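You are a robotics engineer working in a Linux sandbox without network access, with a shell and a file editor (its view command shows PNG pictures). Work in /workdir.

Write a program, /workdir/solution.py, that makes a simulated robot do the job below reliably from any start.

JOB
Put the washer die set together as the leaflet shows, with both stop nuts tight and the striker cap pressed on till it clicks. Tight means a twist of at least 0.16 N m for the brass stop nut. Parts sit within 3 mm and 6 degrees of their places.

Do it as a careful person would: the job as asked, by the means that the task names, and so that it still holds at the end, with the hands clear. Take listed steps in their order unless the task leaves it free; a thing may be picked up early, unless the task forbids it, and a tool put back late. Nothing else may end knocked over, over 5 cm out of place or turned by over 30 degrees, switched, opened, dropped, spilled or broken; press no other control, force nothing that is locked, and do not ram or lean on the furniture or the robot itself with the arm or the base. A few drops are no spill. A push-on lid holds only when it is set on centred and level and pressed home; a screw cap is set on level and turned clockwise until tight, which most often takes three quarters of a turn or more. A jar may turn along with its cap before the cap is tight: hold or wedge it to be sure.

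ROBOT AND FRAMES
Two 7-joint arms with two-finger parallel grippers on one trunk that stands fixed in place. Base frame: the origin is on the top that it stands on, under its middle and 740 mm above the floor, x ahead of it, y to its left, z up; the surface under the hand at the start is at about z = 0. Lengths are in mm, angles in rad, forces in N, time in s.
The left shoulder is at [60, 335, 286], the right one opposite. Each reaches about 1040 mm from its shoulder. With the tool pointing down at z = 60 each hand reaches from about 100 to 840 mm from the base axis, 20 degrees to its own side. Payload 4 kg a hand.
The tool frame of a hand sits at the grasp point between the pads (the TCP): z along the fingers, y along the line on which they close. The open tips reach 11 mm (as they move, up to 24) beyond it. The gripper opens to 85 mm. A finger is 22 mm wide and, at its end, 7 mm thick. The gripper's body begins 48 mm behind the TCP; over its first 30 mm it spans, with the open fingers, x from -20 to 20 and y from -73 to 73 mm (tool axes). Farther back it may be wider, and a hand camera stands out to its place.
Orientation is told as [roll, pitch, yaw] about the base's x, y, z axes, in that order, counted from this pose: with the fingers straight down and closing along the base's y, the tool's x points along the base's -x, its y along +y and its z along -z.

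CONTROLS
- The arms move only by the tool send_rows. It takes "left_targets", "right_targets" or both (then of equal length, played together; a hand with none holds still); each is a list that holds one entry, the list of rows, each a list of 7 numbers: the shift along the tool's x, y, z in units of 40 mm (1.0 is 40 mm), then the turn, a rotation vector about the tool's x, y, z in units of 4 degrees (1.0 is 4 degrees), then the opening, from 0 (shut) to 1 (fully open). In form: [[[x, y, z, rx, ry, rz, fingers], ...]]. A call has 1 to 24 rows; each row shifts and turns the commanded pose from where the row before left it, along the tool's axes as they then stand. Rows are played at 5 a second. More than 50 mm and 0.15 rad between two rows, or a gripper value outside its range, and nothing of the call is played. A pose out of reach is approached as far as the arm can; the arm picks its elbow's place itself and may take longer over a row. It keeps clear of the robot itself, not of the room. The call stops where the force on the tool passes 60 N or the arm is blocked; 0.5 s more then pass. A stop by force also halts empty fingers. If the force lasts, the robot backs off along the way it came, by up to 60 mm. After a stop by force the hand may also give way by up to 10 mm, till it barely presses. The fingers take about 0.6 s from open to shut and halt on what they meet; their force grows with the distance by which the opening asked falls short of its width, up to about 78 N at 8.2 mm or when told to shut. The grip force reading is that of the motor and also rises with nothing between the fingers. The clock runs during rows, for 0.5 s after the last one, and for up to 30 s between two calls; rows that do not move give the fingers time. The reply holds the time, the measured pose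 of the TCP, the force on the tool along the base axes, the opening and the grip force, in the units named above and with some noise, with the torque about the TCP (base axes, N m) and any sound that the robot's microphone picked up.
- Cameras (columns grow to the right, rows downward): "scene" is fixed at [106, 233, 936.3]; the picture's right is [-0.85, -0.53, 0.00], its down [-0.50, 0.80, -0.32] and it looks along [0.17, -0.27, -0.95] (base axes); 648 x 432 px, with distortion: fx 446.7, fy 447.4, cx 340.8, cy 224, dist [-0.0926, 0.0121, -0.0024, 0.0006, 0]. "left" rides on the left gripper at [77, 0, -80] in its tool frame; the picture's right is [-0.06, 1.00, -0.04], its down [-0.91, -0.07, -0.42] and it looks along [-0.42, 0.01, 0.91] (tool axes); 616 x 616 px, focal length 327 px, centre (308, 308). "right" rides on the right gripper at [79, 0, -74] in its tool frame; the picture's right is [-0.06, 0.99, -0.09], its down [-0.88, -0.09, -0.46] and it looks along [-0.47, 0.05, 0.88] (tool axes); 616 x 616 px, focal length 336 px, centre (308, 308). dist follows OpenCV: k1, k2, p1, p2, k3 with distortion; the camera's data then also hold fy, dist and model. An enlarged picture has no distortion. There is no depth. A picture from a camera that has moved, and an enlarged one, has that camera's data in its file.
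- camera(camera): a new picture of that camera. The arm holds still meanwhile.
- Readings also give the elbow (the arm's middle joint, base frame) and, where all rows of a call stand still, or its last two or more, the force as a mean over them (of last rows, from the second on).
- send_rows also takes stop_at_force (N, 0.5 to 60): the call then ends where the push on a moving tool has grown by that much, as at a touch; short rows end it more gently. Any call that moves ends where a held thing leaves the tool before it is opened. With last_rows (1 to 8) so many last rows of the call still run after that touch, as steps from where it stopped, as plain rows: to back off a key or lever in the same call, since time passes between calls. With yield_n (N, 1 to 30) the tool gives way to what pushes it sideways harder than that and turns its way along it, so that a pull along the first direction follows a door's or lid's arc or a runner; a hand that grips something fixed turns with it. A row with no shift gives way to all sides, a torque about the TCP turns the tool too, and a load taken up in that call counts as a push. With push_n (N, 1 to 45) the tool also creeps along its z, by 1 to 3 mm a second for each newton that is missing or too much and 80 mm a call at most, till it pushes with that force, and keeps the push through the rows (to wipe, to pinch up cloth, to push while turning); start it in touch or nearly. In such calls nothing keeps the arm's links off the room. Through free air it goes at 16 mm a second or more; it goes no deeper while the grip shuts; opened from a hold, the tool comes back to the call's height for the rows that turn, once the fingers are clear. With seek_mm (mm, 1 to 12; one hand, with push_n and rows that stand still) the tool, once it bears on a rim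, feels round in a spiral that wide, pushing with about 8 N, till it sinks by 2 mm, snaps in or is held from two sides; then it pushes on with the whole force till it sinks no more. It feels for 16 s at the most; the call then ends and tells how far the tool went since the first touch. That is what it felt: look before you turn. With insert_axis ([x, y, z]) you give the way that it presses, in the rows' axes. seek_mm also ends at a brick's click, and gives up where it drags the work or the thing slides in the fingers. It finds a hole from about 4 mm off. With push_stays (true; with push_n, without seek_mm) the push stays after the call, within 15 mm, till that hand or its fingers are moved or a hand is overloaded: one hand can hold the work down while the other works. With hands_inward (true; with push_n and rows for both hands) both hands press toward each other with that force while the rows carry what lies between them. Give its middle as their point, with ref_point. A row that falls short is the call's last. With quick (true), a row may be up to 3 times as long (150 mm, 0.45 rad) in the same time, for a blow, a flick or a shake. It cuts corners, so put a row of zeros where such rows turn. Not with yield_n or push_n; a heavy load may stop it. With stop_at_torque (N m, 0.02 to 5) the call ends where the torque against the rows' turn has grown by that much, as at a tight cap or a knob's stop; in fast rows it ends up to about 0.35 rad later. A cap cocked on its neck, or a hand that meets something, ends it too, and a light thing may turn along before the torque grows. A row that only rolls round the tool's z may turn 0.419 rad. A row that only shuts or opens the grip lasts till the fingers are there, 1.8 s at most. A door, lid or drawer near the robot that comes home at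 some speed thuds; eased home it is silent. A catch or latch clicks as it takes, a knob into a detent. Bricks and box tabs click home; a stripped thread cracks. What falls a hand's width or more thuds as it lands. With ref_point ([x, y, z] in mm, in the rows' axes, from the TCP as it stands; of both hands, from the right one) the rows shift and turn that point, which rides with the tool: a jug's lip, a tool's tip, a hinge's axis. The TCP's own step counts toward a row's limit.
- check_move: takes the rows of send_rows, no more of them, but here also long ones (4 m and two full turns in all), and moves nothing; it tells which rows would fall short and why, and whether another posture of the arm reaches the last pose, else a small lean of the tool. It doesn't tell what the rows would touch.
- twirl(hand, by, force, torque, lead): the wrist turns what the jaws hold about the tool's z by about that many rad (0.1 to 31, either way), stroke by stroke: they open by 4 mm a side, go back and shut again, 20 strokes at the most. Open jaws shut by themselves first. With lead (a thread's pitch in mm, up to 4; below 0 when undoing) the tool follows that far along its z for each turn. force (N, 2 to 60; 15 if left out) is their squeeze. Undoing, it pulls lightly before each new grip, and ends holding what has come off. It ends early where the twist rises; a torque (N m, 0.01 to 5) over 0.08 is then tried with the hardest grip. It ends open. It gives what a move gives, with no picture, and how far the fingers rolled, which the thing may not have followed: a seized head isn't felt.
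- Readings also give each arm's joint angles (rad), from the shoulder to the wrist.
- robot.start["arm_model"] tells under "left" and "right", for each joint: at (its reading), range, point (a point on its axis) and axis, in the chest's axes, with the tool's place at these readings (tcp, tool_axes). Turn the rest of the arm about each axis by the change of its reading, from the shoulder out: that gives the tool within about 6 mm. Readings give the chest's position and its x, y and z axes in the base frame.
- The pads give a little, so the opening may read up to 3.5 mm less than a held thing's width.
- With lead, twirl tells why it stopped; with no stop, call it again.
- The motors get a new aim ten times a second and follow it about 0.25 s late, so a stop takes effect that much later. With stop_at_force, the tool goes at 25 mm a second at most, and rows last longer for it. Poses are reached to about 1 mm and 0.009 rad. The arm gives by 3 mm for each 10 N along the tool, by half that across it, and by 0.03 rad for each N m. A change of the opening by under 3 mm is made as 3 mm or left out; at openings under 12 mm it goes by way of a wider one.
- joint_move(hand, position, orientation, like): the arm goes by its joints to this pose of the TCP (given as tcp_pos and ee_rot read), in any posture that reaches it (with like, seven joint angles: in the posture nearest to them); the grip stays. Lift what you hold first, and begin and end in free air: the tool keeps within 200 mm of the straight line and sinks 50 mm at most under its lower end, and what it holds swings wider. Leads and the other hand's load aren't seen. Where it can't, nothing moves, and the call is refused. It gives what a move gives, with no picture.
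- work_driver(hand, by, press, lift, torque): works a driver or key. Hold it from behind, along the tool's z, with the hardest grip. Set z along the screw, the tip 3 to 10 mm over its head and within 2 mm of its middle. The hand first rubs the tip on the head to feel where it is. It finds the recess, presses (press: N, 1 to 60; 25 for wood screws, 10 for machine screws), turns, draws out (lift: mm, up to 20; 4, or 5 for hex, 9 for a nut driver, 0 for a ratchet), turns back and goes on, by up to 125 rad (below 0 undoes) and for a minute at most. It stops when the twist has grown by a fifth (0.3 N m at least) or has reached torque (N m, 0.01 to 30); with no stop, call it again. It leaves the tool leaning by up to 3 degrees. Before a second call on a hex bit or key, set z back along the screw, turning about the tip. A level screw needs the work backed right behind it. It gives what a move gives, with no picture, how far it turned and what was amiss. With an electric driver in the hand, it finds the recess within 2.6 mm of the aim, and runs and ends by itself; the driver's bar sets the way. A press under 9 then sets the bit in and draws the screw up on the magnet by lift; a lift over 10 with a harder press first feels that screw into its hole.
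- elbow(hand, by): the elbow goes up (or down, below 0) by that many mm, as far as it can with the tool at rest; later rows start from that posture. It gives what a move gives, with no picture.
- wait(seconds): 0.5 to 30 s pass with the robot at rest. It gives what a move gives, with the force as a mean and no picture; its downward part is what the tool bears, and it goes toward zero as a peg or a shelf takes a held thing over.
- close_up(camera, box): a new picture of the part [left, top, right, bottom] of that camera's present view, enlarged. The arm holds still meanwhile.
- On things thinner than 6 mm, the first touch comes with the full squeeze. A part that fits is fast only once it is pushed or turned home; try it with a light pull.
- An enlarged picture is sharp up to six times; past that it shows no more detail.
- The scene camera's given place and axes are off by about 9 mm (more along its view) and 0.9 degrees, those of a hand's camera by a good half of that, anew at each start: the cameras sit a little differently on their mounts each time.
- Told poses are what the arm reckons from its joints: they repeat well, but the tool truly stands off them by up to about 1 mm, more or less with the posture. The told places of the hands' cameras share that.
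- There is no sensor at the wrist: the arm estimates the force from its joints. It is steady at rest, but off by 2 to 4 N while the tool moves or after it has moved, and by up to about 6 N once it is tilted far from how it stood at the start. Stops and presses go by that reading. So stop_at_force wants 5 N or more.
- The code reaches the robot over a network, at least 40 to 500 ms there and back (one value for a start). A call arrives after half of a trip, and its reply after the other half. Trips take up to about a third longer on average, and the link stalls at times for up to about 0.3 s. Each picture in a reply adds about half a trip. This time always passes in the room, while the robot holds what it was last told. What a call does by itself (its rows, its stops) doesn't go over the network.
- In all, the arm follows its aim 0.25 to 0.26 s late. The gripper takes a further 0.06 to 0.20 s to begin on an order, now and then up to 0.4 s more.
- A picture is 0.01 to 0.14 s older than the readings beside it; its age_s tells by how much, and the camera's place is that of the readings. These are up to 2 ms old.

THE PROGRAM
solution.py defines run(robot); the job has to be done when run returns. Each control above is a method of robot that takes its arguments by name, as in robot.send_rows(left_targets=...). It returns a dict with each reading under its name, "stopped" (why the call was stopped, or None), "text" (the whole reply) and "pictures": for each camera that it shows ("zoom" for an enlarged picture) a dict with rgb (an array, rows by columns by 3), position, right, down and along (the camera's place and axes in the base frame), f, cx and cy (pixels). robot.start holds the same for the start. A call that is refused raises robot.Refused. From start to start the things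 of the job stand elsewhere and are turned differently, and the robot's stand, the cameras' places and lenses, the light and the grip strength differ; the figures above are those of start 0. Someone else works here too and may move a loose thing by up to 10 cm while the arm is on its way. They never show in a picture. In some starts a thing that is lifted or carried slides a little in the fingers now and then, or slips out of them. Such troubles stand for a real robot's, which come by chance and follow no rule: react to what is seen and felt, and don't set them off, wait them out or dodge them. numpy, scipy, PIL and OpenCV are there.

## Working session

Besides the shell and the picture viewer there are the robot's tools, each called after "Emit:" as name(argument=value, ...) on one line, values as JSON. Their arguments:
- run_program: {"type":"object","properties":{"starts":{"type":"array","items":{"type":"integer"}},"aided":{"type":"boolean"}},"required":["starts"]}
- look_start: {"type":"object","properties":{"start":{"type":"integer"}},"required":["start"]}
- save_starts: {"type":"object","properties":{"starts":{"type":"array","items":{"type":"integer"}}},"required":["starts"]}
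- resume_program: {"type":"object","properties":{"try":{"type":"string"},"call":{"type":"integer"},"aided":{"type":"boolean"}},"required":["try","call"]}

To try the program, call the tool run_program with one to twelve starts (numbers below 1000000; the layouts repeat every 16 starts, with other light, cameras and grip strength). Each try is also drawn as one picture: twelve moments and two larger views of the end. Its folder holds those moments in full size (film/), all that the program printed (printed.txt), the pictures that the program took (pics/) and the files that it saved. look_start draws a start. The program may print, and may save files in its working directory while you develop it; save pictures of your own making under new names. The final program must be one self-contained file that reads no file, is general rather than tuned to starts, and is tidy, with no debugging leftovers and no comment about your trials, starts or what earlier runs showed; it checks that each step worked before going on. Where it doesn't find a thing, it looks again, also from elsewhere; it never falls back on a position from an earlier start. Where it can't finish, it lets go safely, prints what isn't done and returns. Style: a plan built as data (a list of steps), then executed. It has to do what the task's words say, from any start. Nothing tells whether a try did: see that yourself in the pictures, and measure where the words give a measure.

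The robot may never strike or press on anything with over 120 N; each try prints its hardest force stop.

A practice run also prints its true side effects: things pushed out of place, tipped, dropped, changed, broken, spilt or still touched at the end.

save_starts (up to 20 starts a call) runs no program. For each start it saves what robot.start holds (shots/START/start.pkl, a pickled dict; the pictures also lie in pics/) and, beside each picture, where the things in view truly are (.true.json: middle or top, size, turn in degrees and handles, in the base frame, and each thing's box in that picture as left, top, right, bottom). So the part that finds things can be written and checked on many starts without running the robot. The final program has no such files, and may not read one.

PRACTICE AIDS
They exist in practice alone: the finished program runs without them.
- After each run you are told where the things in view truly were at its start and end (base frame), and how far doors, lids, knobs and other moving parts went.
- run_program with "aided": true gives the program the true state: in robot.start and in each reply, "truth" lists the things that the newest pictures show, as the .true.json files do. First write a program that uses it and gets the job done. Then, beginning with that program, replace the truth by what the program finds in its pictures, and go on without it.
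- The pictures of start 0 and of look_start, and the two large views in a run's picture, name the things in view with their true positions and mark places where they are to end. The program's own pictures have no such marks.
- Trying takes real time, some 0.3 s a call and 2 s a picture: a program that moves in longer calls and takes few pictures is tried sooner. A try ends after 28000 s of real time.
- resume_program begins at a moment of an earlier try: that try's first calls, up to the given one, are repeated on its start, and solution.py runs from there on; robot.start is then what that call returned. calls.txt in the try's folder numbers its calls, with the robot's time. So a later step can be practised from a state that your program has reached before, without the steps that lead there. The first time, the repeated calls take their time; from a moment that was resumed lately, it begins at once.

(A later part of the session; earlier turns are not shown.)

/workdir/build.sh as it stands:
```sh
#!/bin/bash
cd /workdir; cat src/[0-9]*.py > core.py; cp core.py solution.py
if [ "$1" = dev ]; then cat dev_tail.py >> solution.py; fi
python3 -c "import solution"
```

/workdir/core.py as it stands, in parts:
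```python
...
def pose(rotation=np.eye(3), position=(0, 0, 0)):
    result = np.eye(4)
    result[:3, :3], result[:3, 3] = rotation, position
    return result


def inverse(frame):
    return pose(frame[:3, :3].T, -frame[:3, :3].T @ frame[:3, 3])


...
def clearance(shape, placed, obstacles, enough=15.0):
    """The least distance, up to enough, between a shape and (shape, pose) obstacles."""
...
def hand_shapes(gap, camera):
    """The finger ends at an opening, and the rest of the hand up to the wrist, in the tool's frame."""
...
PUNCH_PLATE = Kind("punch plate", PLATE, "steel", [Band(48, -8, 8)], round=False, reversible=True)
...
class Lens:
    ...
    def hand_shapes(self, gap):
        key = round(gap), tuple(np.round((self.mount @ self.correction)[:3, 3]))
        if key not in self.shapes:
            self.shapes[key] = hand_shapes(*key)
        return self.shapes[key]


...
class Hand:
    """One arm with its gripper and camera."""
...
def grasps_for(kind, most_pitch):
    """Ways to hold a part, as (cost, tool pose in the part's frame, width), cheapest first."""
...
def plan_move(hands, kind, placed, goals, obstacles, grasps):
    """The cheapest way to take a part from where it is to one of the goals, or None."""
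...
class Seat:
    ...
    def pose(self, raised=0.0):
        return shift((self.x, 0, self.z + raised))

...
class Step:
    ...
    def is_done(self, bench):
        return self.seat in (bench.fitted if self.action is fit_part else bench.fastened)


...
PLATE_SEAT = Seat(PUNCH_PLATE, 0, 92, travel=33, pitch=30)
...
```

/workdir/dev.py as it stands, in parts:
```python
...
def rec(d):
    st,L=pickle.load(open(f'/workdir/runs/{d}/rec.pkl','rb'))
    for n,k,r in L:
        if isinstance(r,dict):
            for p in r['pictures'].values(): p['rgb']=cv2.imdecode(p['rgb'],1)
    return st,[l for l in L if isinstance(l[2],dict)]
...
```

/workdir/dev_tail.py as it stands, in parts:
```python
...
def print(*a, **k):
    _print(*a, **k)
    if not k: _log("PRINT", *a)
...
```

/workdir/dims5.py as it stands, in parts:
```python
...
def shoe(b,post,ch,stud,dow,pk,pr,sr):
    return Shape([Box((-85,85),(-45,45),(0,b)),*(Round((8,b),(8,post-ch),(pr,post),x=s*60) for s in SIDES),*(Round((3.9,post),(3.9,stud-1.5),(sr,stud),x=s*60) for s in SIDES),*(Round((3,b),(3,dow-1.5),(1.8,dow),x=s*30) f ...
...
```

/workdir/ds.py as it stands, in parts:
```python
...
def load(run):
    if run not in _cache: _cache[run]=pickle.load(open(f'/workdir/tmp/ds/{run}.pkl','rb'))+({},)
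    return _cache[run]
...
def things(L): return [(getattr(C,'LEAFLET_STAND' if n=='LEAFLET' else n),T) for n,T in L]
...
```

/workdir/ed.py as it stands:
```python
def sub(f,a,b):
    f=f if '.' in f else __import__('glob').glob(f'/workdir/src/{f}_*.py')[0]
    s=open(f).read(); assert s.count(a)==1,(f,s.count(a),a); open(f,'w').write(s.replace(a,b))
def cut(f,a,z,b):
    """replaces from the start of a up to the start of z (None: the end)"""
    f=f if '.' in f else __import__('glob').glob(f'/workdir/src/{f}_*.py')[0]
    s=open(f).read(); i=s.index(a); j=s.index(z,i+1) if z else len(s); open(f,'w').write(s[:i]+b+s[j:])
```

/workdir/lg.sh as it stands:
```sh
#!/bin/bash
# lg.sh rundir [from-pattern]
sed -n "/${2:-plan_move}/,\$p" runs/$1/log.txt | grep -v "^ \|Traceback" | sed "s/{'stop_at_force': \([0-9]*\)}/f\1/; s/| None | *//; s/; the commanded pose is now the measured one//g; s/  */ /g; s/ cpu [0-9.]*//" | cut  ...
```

```bash
cd /workdir && python3 - <<'E'
from ds import *
cs=[c for c in load('010_start0')[0] if c['close'] and c['kind']=='PUNCH_PLATE']; st,_=rec('010_start0'); H=[Hand(types.SimpleNamespace(start=st),n) for n in ('left','right')]
for c in cs[:2]:
    T=c['result'][1]; ob=things(c['obstacles']); shoe=dict(c['obstacles'])['SHOE']; rel=inverse(shoe)@T
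    print(c['n'],rel[:3,3],np.degrees(np.arctan2(rel[1,0],rel[0,0])))
    _,g,w=grasps_for(PUNCH_PLATE,30)[0]
    for gap in 53,57: print([[round(float(clearance(s,T@g,[o])),1) for o in ob[:5]] for s in H[0].lens.hand_shapes(gap)])
    m=plan_move(H,PUNCH_PLATE,T,[shoe@PLATE_SEAT.pose()],ob,grasps_for(PUNCH_PLATE,30)); print(m and (m.cost,m.opening))
E
grep "plan_move punch plate" runs/010_start0/log.txt | cut -c1-120 | head -3
```

```text
132 [-20.26 -84.99   7.99] -179.51252950172687
[[3.9, 15.0, 15.0, 15.0, 1.4], [15.0, 15.0, 15.0, 15.0, 15.0]]
[[4.7, 15.0, 15.0, 15.0, -0.6], [15.0, 15.0, 15.0, 15.0, 15.0]]
(np.float64(5.295528232306221), 53)
148 [-19.73 -85.13   8.39] 0.539043680644334
[[4.3, 15.0, 15.0, 15.0, 1.6], [15.0, 15.0, 15.0, 15.0, 15.0]]
[[5.1, 15.0, 15.0, 15.0, -0.4], [15.0, 15.0, 15.0, 15.0, 15.0]]
(np.float64(5.188089162922932), 53)
[132 310s] plan_move punch plate none cpu 0.6
[132 310s] plan_move punch plate none cpu 1.7
[132 310s] plan_move punch plate none cpu 1.6
```

```bash
cd /workdir
./build.sh dev; rm -rf tmp/src_014; cp -r src tmp/src_014; python3 -m pyflakes core.py 2>&1 | head
```

```text
python3.13: No module named pyflakes
```

Emit:
run_program(starts=[16,19,9,27,29,10,12,14,31,22])

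```text
start 16: the program ran to its end; ended at 1591 s after 466 calls; force stops 0; side effects: none; picture: runs/014_start16/film.png
truly, at the start (base frame, mm): die shoe middle [355.0, -19.0, 70.0], turned -82.0 degrees; die ring middle [325.0, 127.0, 23.0], turned 66.0 degrees; yellow stripper bridge middle [382.0, 217.0, 24.0], turned -18.0 degrees; blue die spring middle [204.0, 196.0, 42.0], turned 112.0 degrees; blue die spring middle [346.0, -191.0, 42.0], turned 12.0 degrees; punch plate middle [268.0, -12.0, 20.0], turned 99.0 degrees; blanking punch middle [215.0, 122.0, 48.0], turned 8.0 degrees; red striker cap middle [493.0, -79.0, 18.0], turned -88.0 degrees; brass stop nut middle [395.0, -254.0, 21.0], turned 47.0 degrees; brass stop nut middle [211.0, -223.0, 9.0], turned -69.0 degrees; washer die set leaflet middle [609.0, 11.0, 132.0], turned -85.0 degrees; washer die set kit board middle [346.0, -13.0, 18.0], turned -85.0 degrees
truly, at the end (base frame, mm): die shoe middle [355.0, -19.0, 70.0], turned -82.0 degrees; yellow stripper bridge middle [355.0, -19.0, 48.0], turned 98.0 degrees; blue die spring middle [346.0, 40.0, 66.0], turned 127.0 degrees; blue die spring middle [364.0, -79.0, 66.0], turned 149.0 degrees; punch plate middle [355.0, -19.0, 104.0], turned 98.0 degrees; blanking punch middle [355.0, -19.0, 92.0], turned -12.0 degrees; red striker cap middle [355.0, -19.0, 131.0], turned 101.0 degrees; brass stop nut middle [346.0, 40.0, 121.0], turned -164.0 degrees; brass stop nut middle [364.0, -79.0, 121.0], turned 44.0 degrees; washer die set kit board middle [346.0, -13.0, 18.0], turned -85.0 degrees; washer die set leaflet middle [609.0, 11.0, 132.0], turned -85.0 degrees
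lay the die ring in the shoe: the fingers missed the die ring
set the first stop nut on its stud: the right hand was stopped: stopped in row 5 (right hand): the held thing left the tool; the commanded pose is now the measured one
set the second stop nut on its stud: the right hand was stopped: stopped in row 8 (right hand): the held thing left the tool; the commanded pose is now the measured one
put the punch through the plate: the left hand was stopped: stopped in row 5 (left hand): the held thing left the tool; the commanded pose is now the measured one
put the punch through the plate: the left hand was stopped: stopped in row 8 (left hand): the held thing left the tool; the commanded pose is now the measured one
The die set is together.

start 19: the program ran to its end; ended at 970 s after 277 calls; force stops 0; side effects: none; picture: runs/014_start19/film.png
truly, at the start (base frame, mm): die shoe middle [435.0, 71.0, 69.0], turned 86.0 degrees; die ring middle [439.0, 257.0, 22.0], turned 170.0 degrees; yellow stripper bridge middle [360.0, 284.0, 23.0], turned 73.0 degrees; blue die spring middle [221.0, 365.0, 29.0], turned 113.0 degrees; blue die spring middle [373.0, 351.0, 41.0], turned -150.0 degrees; punch plate middle [245.0, 187.0, 19.0], turned -66.0 degrees; blanking punch middle [428.0, -123.0, 47.0], turned -115.0 degrees; red striker cap middle [493.0, -102.0, 22.0], turned -110.0 degrees; brass stop nut middle [236.0, -91.0, 10.0], turned -180.0 degrees; brass stop nut middle [292.0, -220.0, 8.0], turned -15.0 degrees; washer die set leaflet middle [612.0, 208.0, 132.0], turned -83.0 degrees; washer die set kit board middle [360.0, 93.0, 17.0], turned -84.0 degrees
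truly, at the end (base frame, mm): die shoe middle [435.0, 71.0, 69.0], turned 86.0 degrees; die ring middle [436.0, 71.0, 36.0], turned -167.0 degrees; yellow stripper bridge middle [436.0, 72.0, 47.0], turned 86.0 degrees; blue die spring middle [431.0, 12.0, 65.0], turned 128.0 degrees; blue die spring middle [440.0, 132.0, 65.0], turned 179.0 degrees; punch plate middle [436.0, 71.0, 103.0], turned -94.0 degrees; blanking punch middle [436.0, 72.0, 91.0], turned 31.0 degrees; red striker cap middle [436.0, 72.0, 130.0], turned -170.0 degrees; brass stop nut middle [439.0, 131.0, 121.0], turned 86.0 degrees; brass stop nut middle [431.0, 11.0, 121.0], turned 48.0 degrees; washer die set kit board middle [360.0, 93.0, 17.0], turned -84.0 degrees; washer die set leaflet middle [612.0, 208.0, 132.0], turned -83.0 degrees
The die set is together.

start 9: the program ran to its end; ended at 2522 s after 660 calls; force stops 0; side effects: none; picture: runs/014_start9/film.png
truly, at the start (base frame, mm): die shoe middle [364.0, -33.0, 60.0], turned -73.0 degrees; die ring middle [387.0, 151.0, 13.0], turned 56.0 degrees; yellow stripper bridge middle [312.0, 154.0, 14.0], turned 173.0 degrees; blue die spring middle [318.0, 301.0, 4.0], turned -3.0 degrees; blue die spring middle [419.0, -240.0, 32.0], turned 148.0 degrees; punch plate middle [212.0, -49.0, 10.0], turned -100.0 degrees; blanking punch middle [281.0, 95.0, 38.0], turned 39.0 degrees; red striker cap middle [334.0, -159.0, 13.0], turned -31.0 degrees; brass stop nut middle [206.0, -162.0, 11.0], turned -175.0 degrees; brass stop nut middle [219.0, -276.0, 11.0], turned -29.0 degrees; washer die set leaflet middle [573.0, -21.0, 123.0], turned -92.0 degrees; washer die set kit board middle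 [324.0, -22.0, 8.0], turned -91.0 degrees
truly, at the end (base frame, mm): die shoe middle [364.0, -33.0, 60.0], turned -73.0 degrees; die ring middle [364.0, -32.0, 27.0], turned -4.0 degrees; yellow stripper bridge middle [364.0, -33.0, 38.0], turned 107.0 degrees; blue die spring middle [381.0, -90.0, 56.0], turned -178.0 degrees; blue die spring middle [347.0, 25.0, 56.0], turned -17.0 degrees; punch plate middle [423.0, -87.0, 65.0], turned -175.0 degrees; blanking punch middle [281.0, 95.0, 38.0], turned 39.0 degrees; red striker cap middle [334.0, -159.0, 13.0], turned -31.0 degrees; brass stop nut middle [206.0, -162.0, 11.0], turned -175.0 degrees; brass stop nut middle [219.0, -276.0, 11.0], turned -29.0 degrees; washer die set leaflet middle [573.0, -22.0, 123.0], turned -92.0 degrees; washer die set kit board middle [324.0, -22.0, 8.0], turned -91.0 degrees
slip the first spring on its post: the right hand was stopped: stopped in row 4 (right hand): the held thing left the tool; the commanded pose is now the measured one
slide the punch plate on the posts: the punch plate is not to be seen in its seat
slide the punch plate on the posts: the punch plate is not where it was
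slide the punch plate on the posts: the punch plate is not where it was
slide the punch plate on the posts: the punch plate is not where it was
slide the punch plate on the posts: the punch plate is not where it was
slide the punch plate on the posts: the punch plate is not where it was
slide the punch plate on the posts: no punch plate was found
slide the punch plate on the posts: the punch plate is not where it was
Not done: slide the punch plate on the posts; set the first stop nut on its stud; screw the first stop nut tight; set the second stop nut on its stud; screw the second stop nut tight; put the punch through the plate; set the striker cap on the punch; press the striker cap home

start 27: the program ran to its end; ended at 1132 s after 319 calls; force stops 0; side effects: none; picture: runs/014_start27/film.png
truly, at the start (base frame, mm): die shoe middle [394.0, -65.0, 62.0], turned -93.0 degrees; die ring middle [440.0, -265.0, 15.0], turned -61.0 degrees; yellow stripper bridge middle [439.0, 125.0, 16.0], turned -169.0 degrees; blue die spring middle [386.0, 256.0, 6.0], turned -175.0 degrees; blue die spring middle [306.0, 105.0, 34.0], turned -29.0 degrees; punch plate middle [251.0, -68.0, 12.0], turned -131.0 degrees; blanking punch middle [520.0, -144.0, 7.0], turned 88.0 degrees; red striker cap middle [475.0, -39.0, 15.0], turned -99.0 degrees; brass stop nut middle [380.0, -299.0, 13.0], turned 2.0 degrees; brass stop nut middle [189.0, -272.0, 1.0], turned 18.0 degrees; washer die set kit board middle [359.0, -63.0, 10.0], turned -93.0 degrees; washer die set leaflet middle [657.0, -74.0, 124.0], turned -93.0 degrees
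truly, at the end (base frame, mm): die shoe middle [393.0, -65.0, 62.0], turned -93.0 degrees; die ring middle [393.0, -66.0, 29.0], turned -40.0 degrees; yellow stripper bridge middle [393.0, -65.0, 40.0], turned -93.0 degrees; blue die spring middle [390.0, -125.0, 58.0], turned 71.0 degrees; blue die spring middle [396.0, -5.0, 58.0], turned 25.0 degrees; punch plate middle [393.0, -65.0, 96.0], turned -93.0 degrees; blanking punch middle [394.0, -66.0, 84.0], turned -158.0 degrees; red striker cap middle [394.0, -66.0, 123.0], turned -22.0 degrees; brass stop nut middle [397.0, -5.0, 113.0], turned 136.0 degrees; brass stop nut middle [389.0, -125.0, 113.0], turned -138.0 degrees; washer die set kit board middle [358.0, -63.0, 10.0], turned -93.0 degrees; washer die set leaflet middle [657.0, -74.0, 124.0], turned -93.0 degrees
The die set is together.

start 29: the program ran to its end; ended at 1020 s after 273 calls; force stops 0; side effects: none; picture: runs/014_start29/film.png
truly, at the start (base frame, mm): die shoe middle [359.0, -19.0, 64.0], turned 84.0 degrees; die ring middle [385.0, 103.0, 17.0], turned -114.0 degrees; yellow stripper bridge middle [276.0, 118.0, 18.0], turned 112.0 degrees; blue die spring middle [167.0, 132.0, 36.0], turned 163.0 degrees; blue die spring middle [107.0, 241.0, 9.0], turned -92.0 degrees; punch plate middle [170.0, -9.0, 14.0], turned -167.0 degrees; blanking punch middle [337.0, -209.0, 42.0], turned 53.0 degrees; red striker cap middle [284.0, -191.0, 17.0], turned 155.0 degrees; brass stop nut middle [177.0, -177.0, 15.0], turned 131.0 degrees; brass stop nut middle [184.0, -291.0, 7.0], turned -67.0 degrees; washer die set leaflet middle [538.0, -23.0, 127.0], turned -93.0 degrees; washer die set kit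 board middle [274.0, -8.0, 12.0], turned -93.0 degrees
truly, at the end (base frame, mm): die shoe middle [360.0, -19.0, 64.0], turned 84.0 degrees; die ring middle [360.0, -19.0, 31.0], turned -180.0 degrees; yellow stripper bridge middle [360.0, -19.0, 42.0], turned 84.0 degrees; blue die spring middle [366.0, 41.0, 60.0], turned -139.0 degrees; blue die spring middle [353.0, -79.0, 60.0], turned -64.0 degrees; punch plate middle [360.0, -19.0, 98.0], turned -96.0 degrees; blanking punch middle [360.0, -19.0, 86.0], turned 77.0 degrees; red striker cap middle [360.0, -19.0, 125.0], turned 139.0 degrees; brass stop nut middle [366.0, 41.0, 116.0], turned -74.0 degrees; brass stop nut middle [353.0, -79.0, 116.0], turned 26.0 degrees; washer die set leaflet middle [538.0, -23.0, 127.0], turned -93.0 degrees; washer die set kit board middle [274.0, -8.0, 12.0], turned -93.0 degrees
The die set is together.

start 10: the program ran to its end; ended at 1453 s after 401 calls; force stops 0; side effects: none; picture: runs/014_start10/film.png
truly, at the start (base frame, mm): die shoe middle [412.0, -9.0, 65.0], turned 86.0 degrees; die ring middle [443.0, 187.0, 18.0], turned -179.0 degrees; yellow stripper bridge middle [297.0, 144.0, 19.0], turned 138.0 degrees; blue die spring middle [310.0, 244.0, 37.0], turned 78.0 degrees; blue die spring middle [283.0, -75.0, 37.0], turned -103.0 degrees; punch plate middle [264.0, 33.0, 15.0], turned -41.0 degrees; blanking punch middle [457.0, -182.0, 43.0], turned 113.0 degrees; red striker cap middle [365.0, -203.0, 18.0], turned 90.0 degrees; brass stop nut middle [319.0, -101.0, 16.0], turned 7.0 degrees; brass stop nut middle [181.0, -228.0, 4.0], turned 110.0 degrees; washer die set leaflet middle [601.0, 5.0, 127.0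], turned -88.0 degrees; washer die set kit board middle [336.0, -3.0, 13.0], turned -88.0 degrees
truly, at the end (base frame, mm): die shoe middle [412.0, -9.0, 65.0], turned 86.0 degrees; yellow stripper bridge middle [412.0, -9.0, 43.0], turned 86.0 degrees; blue die spring middle [408.0, -68.0, 61.0], turned -76.0 degrees; blue die spring middle [417.0, 51.0, 61.0], turned 144.0 degrees; punch plate middle [412.0, -9.0, 99.0], turned 86.0 degrees; red striker cap middle [412.0, -8.0, 126.0], turned -45.0 degrees; brass stop nut middle [417.0, 51.0, 116.0], turned -134.0 degrees; brass stop nut middle [408.0, -69.0, 116.0], turned 147.0 degrees; washer die set leaflet middle [601.0, 5.0, 127.0], turned -88.0 degrees; washer die set kit board middle [336.0, -3.0, 13.0], turned -88.0 degrees
slip the first spring on its post: the fingers cannot get at the die spring
put the punch through the plate: the right hand was stopped: stopped in row 5 (right hand): the held thing left the tool; the commanded pose is now the measured one
put the punch through the plate: the right hand was stopped: stopped in row 8 (right hand): the held thing left the tool; the commanded pose is now the measured one
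The die set is together.

start 12: the program ran to its end; ended at 1202 s after 364 calls; force stops 0; side effects: none; picture: runs/014_start12/film.png
truly, at the start (base frame, mm): die shoe middle [378.0, 87.0, 67.0], turned -88.0 degrees; die ring middle [350.0, -129.0, 20.0], turned 138.0 degrees; yellow stripper bridge middle [294.0, 282.0, 21.0], turned -71.0 degrees; blue die spring middle [210.0, 227.0, 39.0], turned -162.0 degrees; blue die spring middle [313.0, 343.0, 39.0], turned -135.0 degrees; punch plate middle [239.0, 109.0, 17.0], turned 90.0 degrees; blanking punch middle [363.0, -66.0, 45.0], turned 35.0 degrees; red striker cap middle [429.0, 253.0, 20.0], turned -73.0 degrees; brass stop nut middle [326.0, -168.0, 18.0], turned -135.0 degrees; brass stop nut middle [280.0, -183.0, 18.0], turned 15.0 degrees; washer die set leaflet middle [610.0, 128.0, 130.0], turned -89.0 degrees; washer die set kit board middle [343.0, 86.0, 15.0], turned -88.0 degrees
truly, at the end (base frame, mm): die shoe middle [378.0, 86.0, 67.0], turned -88.0 degrees; die ring middle [378.0, 87.0, 34.0], turned -164.0 degrees; yellow stripper bridge middle [378.0, 86.0, 45.0], turned -88.0 degrees; blue die spring middle [376.0, 146.0, 63.0], turned -158.0 degrees; blue die spring middle [380.0, 26.0, 63.0], turned 171.0 degrees; punch plate middle [378.0, 86.0, 101.0], turned 92.0 degrees; blanking punch middle [377.0, 86.0, 89.0], turned -145.0 degrees; red striker cap middle [377.0, 86.0, 128.0], turned -58.0 degrees; brass stop nut middle [376.0, 146.0, 118.0], turned 110.0 degrees; brass stop nut middle [380.0, 26.0, 118.0], turned -40.0 degrees; washer die set kit board middle [343.0, 86.0, 15.0], turned -88.0 degrees; washer die set leaflet middle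 [610.0, 128.0, 130.0], turned -89.0 degrees
slip the first spring on its post: the die spring catches 76 mm above its seat
put the punch through the plate: the right hand was stopped: stopped in row 5 (right hand): the held thing left the tool; the commanded pose is now the measured one
The die set is together.

start 14: the program ran to its end; ended at 1008 s after 301 calls; force stops 0; side effects: none; picture: runs/014_start14/film.png
truly, at the start (base frame, mm): die shoe middle [374.0, 13.0, 70.0], turned -112.0 degrees; die ring middle [434.0, -253.0, 23.0], turned 42.0 degrees; yellow stripper bridge middle [420.0, 170.0, 24.0], turned -67.0 degrees; blue die spring middle [297.0, 204.0, 42.0], turned 68.0 degrees; blue die spring middle [209.0, -184.0, 42.0], turned 4.0 degrees; punch plate middle [230.0, -26.0, 20.0], turned 66.0 degrees; blanking punch middle [351.0, -198.0, 48.0], turned -158.0 degrees; red striker cap middle [321.0, 133.0, 23.0], turned -101.0 degrees; brass stop nut middle [298.0, -175.0, 21.0], turned -52.0 degrees; brass stop nut middle [192.0, -297.0, 9.0], turned -80.0 degrees; washer die set leaflet middle [582.0, -24.0, 132.0], turned -86.0 degrees; washer die set kit board middle [327.0, -53.0, 18.0], turned -86.0 degrees
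truly, at the end (base frame, mm): die shoe middle [375.0, 12.0, 70.0], turned -112.0 degrees; yellow stripper bridge middle [375.0, 12.0, 48.0], turned 68.0 degrees; blue die spring middle [353.0, -43.0, 66.0], turned 23.0 degrees; punch plate middle [375.0, 12.0, 104.0], turned 68.0 degrees; blanking punch middle [375.0, 12.0, 92.0], turned -117.0 degrees; red striker cap middle [375.0, 12.0, 131.0], turned 59.0 degrees; brass stop nut middle [398.0, 68.0, 121.0], turned 51.0 degrees; brass stop nut middle [353.0, -43.0, 121.0], turned -120.0 degrees; washer die set leaflet middle [582.0, -24.0, 132.0], turned -86.0 degrees; washer die set kit board middle [327.0, -53.0, 18.0], turned -86.0 degrees
set the striker cap on the punch: the striker cap is not where it was
The die set is together.

start 31: the program ran to its end; ended at 1405 s after 393 calls; force stops 0; side effects: none; picture: runs/014_start31/film.png
truly, at the start (base frame, mm): die shoe middle [352.0, 154.0, 70.0], turned -77.0 degrees; die ring middle [465.0, 153.0, 23.0], turned 111.0 degrees; yellow stripper bridge middle [366.0, 329.0, 24.0], turned 164.0 degrees; blue die spring middle [280.0, 378.0, 42.0], turned 117.0 degrees; blue die spring middle [369.0, -33.0, 42.0], turned -164.0 degrees; punch plate middle [223.0, 135.0, 20.0], turned 97.0 degrees; blanking punch middle [334.0, 9.0, 48.0], turned 88.0 degrees; red striker cap middle [488.0, 1.0, 23.0], turned 104.0 degrees; brass stop nut middle [456.0, -89.0, 21.0], turned 170.0 degrees; brass stop nut middle [229.0, -137.0, 11.0], turned -19.0 degrees; washer die set kit board middle [342.0, 135.0, 18.0], turned -83.0 degrees; washer die set leaflet middle [605.0, 165.0, 133.0], turned -83.0 degrees
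truly, at the end (base frame, mm): die shoe middle [353.0, 154.0, 70.0], turned -77.0 degrees; die ring middle [353.0, 154.0, 37.0], turned 36.0 degrees; yellow stripper bridge middle [353.0, 154.0, 48.0], turned 103.0 degrees; blue die spring middle [338.0, 213.0, 66.0], turned 71.0 degrees; blue die spring middle [366.0, 96.0, 66.0], turned -2.0 degrees; punch plate middle [353.0, 154.0, 104.0], turned 103.0 degrees; blanking punch middle [352.0, 154.0, 92.0], turned -1.0 degrees; red striker cap middle [352.0, 154.0, 131.0], turned 82.0 degrees; brass stop nut middle [339.0, 213.0, 121.0], turned -29.0 degrees; brass stop nut middle [366.0, 96.0, 121.0], turned 123.0 degrees; washer die set kit board middle [342.0, 134.0, 18.0], turned -83.0 degrees; washer die set leaflet middle [605.0, 165.0, 133.0], turned -83.0 degrees
set the stripper bridge on its dowels: the left hand was stopped: stopped in row 4 (left hand): the held thing left the tool; the commanded pose is now the measured one
set the stripper bridge on its dowels: the left hand was stopped: stopped in row 5 (left hand): the held thing left the tool; the commanded pose is now the measured one
set the second stop nut on its stud: the left hand was stopped: stopped in row 5 (left hand): the held thing left the tool; the commanded pose is now the measured one
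The die set is together.

start 22: the program ran to its end; ended at 993 s after 285 calls; force stops 0; side effects: none; picture: runs/014_start22/film.png
truly, at the start (base frame, mm): die shoe middle [361.0, 64.0, 65.0], turned -90.0 degrees; die ring middle [477.0, -98.0, 18.0], turned -46.0 degrees; yellow stripper bridge middle [368.0, 268.0, 19.0], turned -92.0 degrees; blue die spring middle [292.0, 172.0, 37.0], turned -98.0 degrees; blue die spring middle [141.0, 213.0, 10.0], turned -84.0 degrees; punch plate middle [222.0, 302.0, 13.0], turned -171.0 degrees; blanking punch middle [368.0, -105.0, 43.0], turned -144.0 degrees; red striker cap middle [418.0, 188.0, 18.0], turned -156.0 degrees; brass stop nut middle [260.0, -133.0, 16.0], turned 169.0 degrees; brass stop nut middle [218.0, -222.0, 6.0], turned -3.0 degrees; washer die set leaflet middle [599.0, 65.0, 128.0], turned -84.0 degrees; washer die set kit board middle [335.0, 38.0, 13.0], turned -84.0 degrees
truly, at the end (base frame, mm): die shoe middle [361.0, 64.0, 65.0], turned -90.0 degrees; die ring middle [361.0, 64.0, 32.0], turned 113.0 degrees; yellow stripper bridge middle [361.0, 64.0, 43.0], turned -90.0 degrees; blue die spring middle [360.0, 124.0, 61.0], turned -90.0 degrees; blue die spring middle [361.0, 3.0, 61.0], turned -129.0 degrees; punch plate middle [361.0, 64.0, 99.0], turned 90.0 degrees; blanking punch middle [360.0, 63.0, 87.0], turned 138.0 degrees; red striker cap middle [360.0, 63.0, 126.0], turned 102.0 degrees; brass stop nut middle [361.0, 124.0, 116.0], turned 103.0 degrees; brass stop nut middle [361.0, 4.0, 116.0], turned 98.0 degrees; washer die set kit board middle [335.0, 37.0, 13.0], turned -84.0 degrees; washer die set leaflet middle [599.0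, 65.0, 128.0], turned -84.0 degrees
The die set is together.
```

```bash
cd /workdir; W=190 ./lg.sh 014_start9 "inspect punch plate" | head -32; ls runs/014_start9 | grep -i "PLATE\|GROUP" | head -14 | tr '\n' ' '
```

```text
[176 514s] inspect punch plate merit 0.69 [211.8 -49.4 10.4] t0.0 y80.0 from [210.8 -49.2 10.1]
[176 514s] plan_move punch plate right cost 1.4 open 66 grasp z16.3 pitch 0; tool [211.8 -49.4 26.7] t180.0 y80.0 -> [364.5 -32.6 110. ] t180.0 y107.0
[179 528s] fit#32 take PLATE q0.82 [211.8 -50. 9.1] t0.4 y-100.1 moved [ 0. -0.6 -1.3]
[181 532s] send_rows right f10 pos [212.9 -49.2 26.3] F [-1.3, 0.0, 0.6] gap 66.4 
[186 539s] fit#33 follow_shoe GROUP q0.49 [364.1 -33.3 1.6] t0.0 y-73.1 moved [-0.4 -0.7 0. ]
[187 539s] fit#34 look_at PLATE q0.80 [283.3 -58.4 141. ] t0.7 y-73.0 moved [ 0.6 -0.8 -0.4]
[189 547s] send_rows right f12 pos [363.6 -32.2 110.3] F [-1.5, -0.4, 5.7] gap 47.6 
[189 547s] lower punch plate short -0.3 drift [ 1. 0.2 -0.6] t0.8 y0.0
[193 552s] fit#35 check_seat PLATE q0.15 [365.4 -32.1 97.4] t0.3 y-74.1 moved [1.3 1.2 3.8]
[193 552s] PRINT slide the punch plate on the posts: the punch plate is not to be seen in its seat
[206 581s] fit#36 ranked GROUP q0.58 [363.9 -32.6 1.6] t0.0 y-73.2 moved [-0.3 0.7 0. ]
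[206 581s] fit#37 ranked GROUP q0.58 [363.9 -32.6 1.6] t0.0 y-73.2 moved [-0.3 0.7 0. ]
[206 581s] sightings striker cap ['0.84 [ 333 -158]', '0.10 [ 219 -274]', '0.09 [ 205 -163]', '0.01 [ 102 -263]']
[206 581s] sightings stop nut ['0.68 [ 217 -275]', '0.61 [ 205 -162]', '0.07 [275 97]', '0.03 [122 320]', '0.02 [ 110 -266]']
[206 581s] sightings punch plate ['0.16 [460 -95]', '0.06 [ 123 -294]', '0.03 [100 368]', '0.02 [412 -15]']
[210 601s] inspect punch plate merit 0.23 [ 459.5 -114.3 22.5] t89.4 y-90.9 from [460.4 -95.1 15.8]
[214 616s] inspect punch plate merit 0.03 [ 101.6 -366.4 37.8] t86.7 y44.1 from [ 123.7 -294.7 14.7]
[219 638s] inspect punch plate merit 0.07 [122.5 322.2 32.1] t76.4 y-86.6 from [100.4 368.2 26.5]
[224 661s] inspect punch plate merit 0.27 [462.5 3.4 29.6] t87.0 y-90.8 from [412.9 -16. 9.7]
[228 681s] inspect punch plate merit 0.29 [458.8 1.9 26. ] t84.3 y-90.6 from [363.9 -32.6 93.6]
[233 712s] inspect punch plate merit 0.13 [456.6 25.6 27.6] t78.8 y-91.1 from [350.9 10.5 51.6]
[238 740s] inspect punch plate merit 0.20 [460.6 -25.2 21.9] t87.0 y-89.7 from [376.8 -75.7 51.6]
[238 740s] sightings blanking punch ['0.54 [280 95]', '0.16 [118 305]', '0.12 [ 331 -139]', '0.11 [ 237 -262]', '0.09 [ 240 -289]']
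[238 740s] survey cap[ 333 -158 13] nut[ 217 -275 12] nut[ 205 -162 11] plate[458 1 25] punch[280 95 37]
[243 772s] inspect punch plate merit 0.10 [455.5 6.3 74.8] t86.0 y-90.3 from [458.8 1.9 26. ]
[243 772s] PRINT slide the punch plate on the posts: the punch plate is not where it was
[254 805s] fit#46 ranked GROUP q0.57 [364. -32.7 1.6] t0.0 y-73.2 moved [ 0.1 -0.1 0. ]
[254 805s] fit#47 ranked GROUP q0.57 [364. -32.7 1.6] t0.0 y-73.2 moved [ 0.1 -0.1 0. ]
[254 805s] sightings striker cap ['0.81 [ 333 -158]', '0.34 [ 627 -199]', '0.11 [ 218 -276]', '0.09 [ 204 -162]', '0.04 [286 97]']
[258 817s] inspect striker cap merit 0.89 [ 333.8 -158.8 13.2] t0.0 y-132.0 from [ 333.8 -158.7 13.3]
[258 817s] sightings stop nut ['0.75 [ 217 -275]', '0.63 [ 204 -162]', '0.11 [ 631 -201]', '0.08 [284 97]', '0.06 [640 161]']
[262 826s] inspect stop nut merit 0.69 [ 218.2 -275.7 11.4] t0.0 y85.6 from [ 218. -275.9 11.9]
o007_follow_shoe_GROUP.jpg o014_follow_shoe_GROUP.jpg o019_ranked_GROUP.jpg o020_ranked_GROUP.jpg o023_follow_shoe_GROUP.jpg o028_follow_shoe_GROUP.jpg o031_n176_plate_0.69.jpg o032_take_PLATE.jpg o033_follow_shoe_GROUP.jpg o034_look_at_PLATE.jpg o035_check_seat_PLATE.jpg o036_ranked_GROUP.jpg o037_ranked_GROUP.jpg o038_n210_plate_0.23.jpg 
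```

```bash
cd /workdir && cat > strip.py <<'E'
import cv2,glob,sys,numpy as np
# strip.py rundir height prefix... ; "/" starts a new row
d,h=sys.argv[1],int(sys.argv[2]); rows=[[]]
for a in sys.argv[3:]:
    if a=='/': rows.append([]); continue
    im=cv2.imread(sorted(glob.glob(f'runs/{d}/{a}*'))[-1]); im=cv2.resize(im,(im.shape[1]*h//im.shape[0],h),interpolation=cv2.INTER_AREA); cv2.putText(im,a,(4,14),0,.5,(0,255,255),1); rows[-1].append(im)
rows=[np.hstack(r) for r in rows]; w=max(r.shape[1] for r in rows)
cv2.imwrite('tmp/a.jpg',np.vstack([np.pad(r,((0,0),(0,w-r.shape[1]),(0,0))) for r in rows]))
E
python3 strip.py 014_start9 330 o033 o034 o035 / o042 o038; python3 - <<'E'
from dev import *
st,L=rec('014_start9')
for i in range(186,193):
    c,k,r=L[i]
    if 'right_tcp_pos' in r: print(i+1,c,r['time_s'],r['right_tcp_pos'],r['right_ft_force'],r['right_finger_gap'],r.get('heard'),r['stopped'])
E
```

```text
188 send_rows 543.2 [363.9, -32.4, 148.6] [0.5, 0.4, -2.8] 47.6 None None
189 send_rows 547.3 [363.6, -32.2, 110.3] [-1.5, -0.4, 5.7] 47.6 None None
190 send_rows 548.9 [358.4, -34.3, 107.6] [-10.2, -4.9, -3.1] 64.7 None None
191 send_rows 550.6 [363.8, -32.2, 153.2] [-0.6, -1.1, -0.9] 66.4 None None
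192 send_rows 551.7 [359.1, -34.3, 152.3] [0.2, -1.0, -0.5] 66.4 None None
```

View /workdir/tmp/a.jpg

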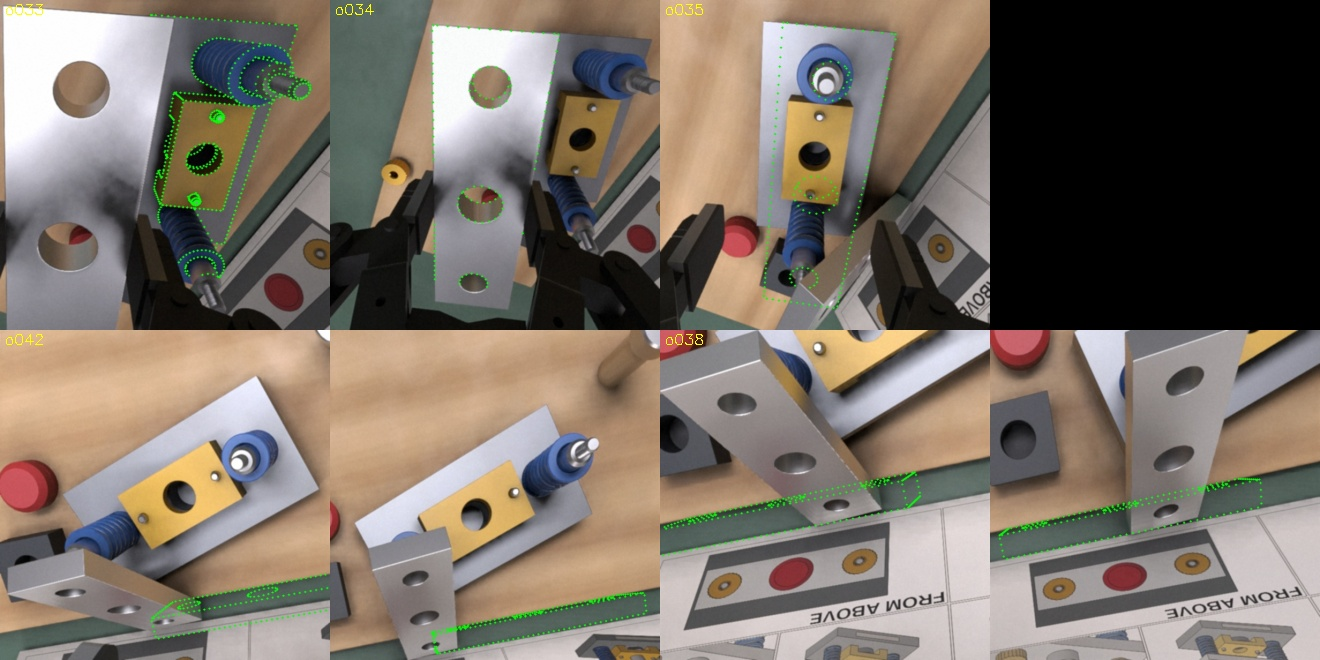

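```bash
cd /workdir && cat > scan.py <<'E'
import pickle,glob,sys,numpy as np
np.set_printoptions(precision=1,suppress=True)
D=[]
for f in sorted(sum((glob.glob(f'runs/{a}*/rec.pkl') for a in sys.argv[1:]),[])):
    st,L=pickle.load(open(f,'rb')); L=[l for l in L if isinstance(l[2],dict)]; last=st
    for i,(c,k,r) in enumerate(L):
        if 'left_tcp_pos' not in r: continue
        for h in 'left','right':
            if c=='send_rows' and len(k.get(h+'_targets',[[]])[0])==1 and r[h+'_finger_gap']>last[h+'_finger_gap']+2 and last[h+'_finger_force']>15 and last[h+'_finger_gap']>15:
                d=np.subtract(r[h+'_tcp_pos'],last[h+'_tcp_pos']); D.append((np.hypot(*d[:2]),np.hypot(*r[h+'_ft_force'][:2])))
                if D[-1][0]>1.5 or D[-1][1]>5: print(f[5:-8],i+1,d,last[h+'_ft_force'],r[h+'_ft_force'],last[h+'_finger_gap'],r[h+'_finger_gap'],last[h+'_finger_force'],r[h+'_finger_force'])
        last=r
print(len(D),np.quantile(D,[.5,.9,.99],axis=0).T)
E
python3 scan.py 010 014; W=170 ./lg.sh 014_start12 "inspect die spring" | head -24;  W=170 ./lg.sh 014_start10 "survey" | grep "survey\|spring" | head -14; W=170 ./lg.sh 014_start16 "inspect die ring" | grep -v sightings | head -12
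```

```text
010_start1 222 [ 1.5 -0.6 -0.3] [0.3, -0.8, 0.7] [1.2, -0.9, -0.1] 29.2 48.5 54.4 0.0
010_start11 262 [ 1.5  0.2 -0.5] [-2.2, 2.2, 1.1] [-0.2, 0.4, -0.8] 29.2 48.4 35.1 0.1
010_start8 189 [ 1.3 -1.1  0.3] [-0.3, 0.5, 0.5] [-0.7, -0.1, 0.6] 29.2 48.3 41.3 0.0
014_start19 101 [-1.4 -1.5 -0.6] [2.8, 3.5, -0.9] [0.8, 1.6, 0.9] 28.4 47.5 54.3 0.0
014_start9 190 [-5.2 -2.1 -2.7] [-1.5, -0.4, 5.7] [-10.2, -4.9, -3.1] 47.6 64.7 33.8 0.2
198 [[0.1 1.1 1.7]
 [1.4 2.5 3.5]]
[86 234s] inspect die spring merit 0.79 [210.9 226.8 38.3] t0.0 y92.7 from [210.4 226.7 38.2]
[86 234s] plan_move die spring left cost 2.7 open 47 grasp z40.3 pitch 15; tool [214.7 224.8 78.6] t165.0 y-27.3 -> [380.2 145.9 102.4] t165.0 y-26.5
[89 248s] fit#17 take SPRING q0.68 [210.6 226.9 38.5] t0.5 y152.7 moved [-0.3 0.1 0.2]
[91 252s] send_rows left f10 pos [214.8 225.4 78.6] F [0.6, 0.3, 0.9] gap 47.6 
[96 260s] fit#18 follow_shoe GROUP q0.66 [377.9 87.3 8.2] t0.0 y-88.1 moved [-0.4 -0.5 0. ]
[97 260s] fit#19 look_at SPRING q0.57 [375. 147.6 169.4] t4.5 y153.4 moved [-1.6 0.4 -0.6]
[99 265s] send_rows left f12 pos [378.6 145.2 178.9] F [0.1, 0.0, 1.8] gap 28.0 | stopped in row 12 (left hand): the force on the tool changed by as much as was asked; th
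[99 265s] lower die spring short 75.9 drift [ 1.7 -0. -0.2] t4.7 y-0.1
[100 267s] send_rows left f30 pos [378.3 145.1 178.7] F [0.0, -0.6, 1.2] gap 28.0 | stopped in row 7 (left hand): the force on the tool changed by as much as was asked; t
[100 267s] lower die spring short 75.7 drift [ 1.7 -0. -0.2] t4.7 y-0.1
[105 272s] fit#20 follow_shoe GROUP q0.67 [378. 87.1 8.2] t0.0 y-88.2 moved [ 0.1 -0.2 0. ]
[106 272s] fit#21 look_at SPRING q0.55 [376.4 147.3 169.8] t0.2 y153.5 moved [ 0.1 -0.6 0.1]
[108 277s] send_rows left f12 pos [378. 145.5 178.7] F [-0.6, 1.4, 0.6] gap 28.0 | stopped in row 12 (left hand): the force on the tool changed by as much as was asked; t
[108 277s] lower die spring short 75.7 drift [ 1.8 -0.1 -0.2] t5.0 y-0.1
[109 280s] send_rows left f30 pos [378.3 144.7 178.6] F [-0.3, -1.1, 0.1] gap 28.0 | stopped in row 7 (left hand): the force on the tool changed by as much as was asked; 
[109 280s] lower die spring short 75.6 drift [ 1.8 -0.1 -0.2] t5.0 y-0.1
[113 283s] fit#22 follow_shoe GROUP q0.67 [378. 87.2 8.2] t0.0 y-88.1 moved [-0.1 0.1 0. ]
[114 283s] fit#23 look_at SPRING q0.58 [376.8 147.1 170.1] t0.4 y153.3 moved [ 0.1 -0.5 -0.1]
[116 288s] send_rows left f12 pos [377.8 145.5 178.6] F [0.9, 0.4, 1.0] gap 28.0 | stopped in row 12 (left hand): the force on the tool changed by as much as was asked; t
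[116 288s] lower die spring short 75.7 drift [ 1.9 -0.1 -0. ] t5.6 y-0.2
[117 291s] send_rows left f30 pos [378.2 145.7 178.5] F [0.6, 0.2, 0.5] gap 28.0 | stopped in row 7 (left hand): the force on the tool changed by as much as was asked; th
[117 291s] lower die spring short 75.6 drift [ 1.9 -0.1 -0. ] t5.6 y-0.2
[122 301s] send_rows left f7 pos [212.2 225.3 79.1] F [1.4, 0.3, 1.1] gap 28.0 | stopped in row 13 (left hand): the force on the tool changed by as much as was asked; the
[122 301s] lower die spring short 0.1 drift [ 1.9 -0.1 -0. ] t5.6 y-0.2
[48 172s] survey spring[281 -74 37] spring[308 244 36] cap[ 363 -202 18] bridge[296 145 17] nut[ 179 -226 5] nut[ 317 -100 16] ring[442 187 16] plate[262 33 14] punch[282
[99 298s] inspect die spring merit 0.81 [281.6 -75.1 40.7] t0.0 y94.6 from [282. -74.9 37.6]
[99 298s] plan_move die spring none
[99 298s] plan_move die spring none
[99 298s] plan_move die spring none
[99 298s] plan_move die spring none
[99 298s] SETBACK in drag_clear the fingers cannot get at the die spring
[99 298s] PRINT slip the first spring on its post: the fingers cannot get at the die spring
[111 353s] sightings die spring ['0.64 [309 244]', '0.63 [281 -74]', '0.05 [309 249]', '0.02 [300 -97]']
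[115 379s] survey spring[309 244 37] spring[281 -74 37] cap[ 363 -202 18] nut[ 317 -100 16] nut[ 180 -227 4] plate[262 33 14] punch[ 455 -181 42]
[119 389s] inspect die spring merit 0.75 [281.5 -75.2 36.9] t0.0 y98.0 from [281.6 -74.7 37.9]
[119 389s] plan_move die spring right cost 1.4 open 47 grasp z40.6 pitch 0; tool [281.5 -75.2 77.5] t180.0 y68.0 -> [416.1 51.2 100.5] t180.0 y-50.0
[133 427s] lower die spring short 0.2 drift [ 0.6 0.2 -1.3] t3.5 y-0.1
[142 452s] inspect die spring merit 0.65 [309.4 244.3 35.9] t0.0 y75.3 from [309.3 244.5 37.4]
[38 133s] inspect die ring merit 0.69 [324.3 127.4 22.5] t0.0 y-78.7 from [324.6 127.5 22.9]
[38 133s] plan_move die ring left cost 1.9 open 58 grasp z23.1 pitch 0; tool [324.3 127.4 45.6] t180.0 y146.3 -> [355. -19.4 59.4] t180.0 y-51.5
[41 142s] fit#6 take RING q0.81 [324.6 127.4 23. ] t0.1 y-33.7 moved [ 0.3 -0.1 0.5]
[43 147s] send_rows left f10 pos [325. 127.3 45.9] F [-0.4, -0.3, 3.1] gap 57.2 
[45 149s] PRINT lay the die ring in the shoe: the fingers missed the die ring
[57 173s] fit#7 ranked GROUP q0.71 [355.1 -19.6 11.3] t0.0 y-81.6 moved [ 0.1 -0.2 0. ]
[57 173s] fit#8 ranked GROUP q0.71 [355.1 -19.6 11.3] t0.0 y-81.6 moved [ 0.1 -0.2 0. ]
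[61 186s] inspect striker cap merit 0.72 [493.5 -79. 18.5] t27.6 y63.0 from [492.5 -79.2 14.2]
[61 186s] survey spring[ 346 -191 41] spring[204 195 42] cap[493 -79 18] bridge[382 216 23] nut[ 395 -254 20] nut[ 211 -223 8] ring[404 156 22] plate[267 -12 19] punch[21
[66 221s] inspect die ring merit 0.72 [403.8 157. 23.3] t0.0 y-32.6 from [404.2 156.9 22.2]
[66 221s] plan_move die ring left cost 1.6 open 58 grasp z23.1 pitch 0; tool [403.8 157. 46.4] t180.0 y-47.6 -> [355.1 -19.6 59.4] t180.0 y-50.9
[69 236s] fit#11 take RING q0.80 [404.1 156.7 22.8] t0.2 y132.4 moved [ 0.3 -0.2 -0.5]
```

```bash
cd /workdir && grep -h "blanking punch" runs/014_start10/log.txt | head -4 | cut -c1-150; grep -h "lower die spring\|lower blanking" runs/010_*/log.txt runs/014_*/log.txt | sed 's/.*lower \(.\)[a-z]* \(.\)[a-z]* short/\2/; s/drift.*\] t/t/; s/ y.*//' | tr '\n' ';'; python3 strip.py 014_start12 600 o019 o023
```

```text
[31 76s]   sightings blanking punch ['0.10 [  87 -272]', '0.10 [ 362 -176]', '0.10 [ 190 -203]', '0.09 [ 292 -105]', '0.05 [493  83]']
[36 122s] inspect blanking punch merit 0.04 [ 133.3 -317.9   17.8] t106.2 y-178.3 from [  88.  -272.3   34.3] cpu 11.5
[40 140s] inspect blanking punch merit 0.09 [ 368.1 -179.7   50.7] t21.7 y-80.9 from [ 363.  -176.3   45.3] cpu 4.9
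[44 152s] inspect blanking punch merit 0.08 [ 197.3 -214.    47.2] t19.0 y-161.3 from [ 190.3 -203.9   29.8] cpu 13.1
s -0.4 t0.7;s -1.1 t0.8;s -0.7 t0.5;s -0.3 t0.7;p 2.6 t0.4;p 12.4 t0.4;p 2.4 t0.5;s -0.9 t0.7;s 1.1 t1.4;s -0.5 t0.9;s -0.8 t0.9;p 2.0 t0.7;s -1.5 t1.5;s -1.0 t0.6;s 0.5 t0.3;s 0.0 t0.8;p 2.4 t0.8;s -0.9 t0.8;s -1.7 t0.8;p 2.4 t0.5;s 74.5 t4.6;s 9.5 t4.6;s 75.0 t9.0;s 9.3 t9.0;s -1.3 t7.9;s 0.2 t1.6;p 2.5 t0.1;p 12.2 t0.1;p 2.5 t0.3;p 12.4 t0.3;p 2.2 t0.4;s 74.7 t4.9;s 9.1 t4.9;s -0.8 t4.1;s -0.9 t0.8;p 2.4 t0.6;s -1.2 t0.5;s -0.5 t0.5;p 2.5 t1.0;s 0.2 t0.5;s 0.2 t2.5;s 0.2 t3.5;s -0.9 t0.3;p 0.9 t0.0;p 56.1 t0.1;p 0.6 t0.1;s 75.9 t4.7;s 75.7 t4.7;s 75.7 t5.0;s 75.6 t5.0;s 75.7 t5.6;s 75.6 t5.6;s 0.1 t5.6;s 75.5 t4.7;s 74.6 t4.7;s 0.0 t9.2;s -0.1 t0.6;p -0.0 t0.8;s -0.7 t1.2;s -0.7 t0.8;p 55.6 t0.4;p 0.1 t0.6;s -0.2 t0.8;s -0.7 t0.3;p 0.4 t0.9;s -0.5 t1.3;s -0.7 t2.7;p 0.2 t0.8;s -0.3 t0.4;s 0.1 t1.2;p 0.2 t0.1;s 1.9 t4.6;s 0.9 t0.6;p 1.5 t0.0;p 1.0 t2.3;s -0.9 t0.7;s 0.2 t1.4;p 0.2 t0.7;s -0.4 t0.9;s -0.5 t1.8;p 0.4 t1.8;s 0.3 t0.3;s -0.0 t2.3;
```

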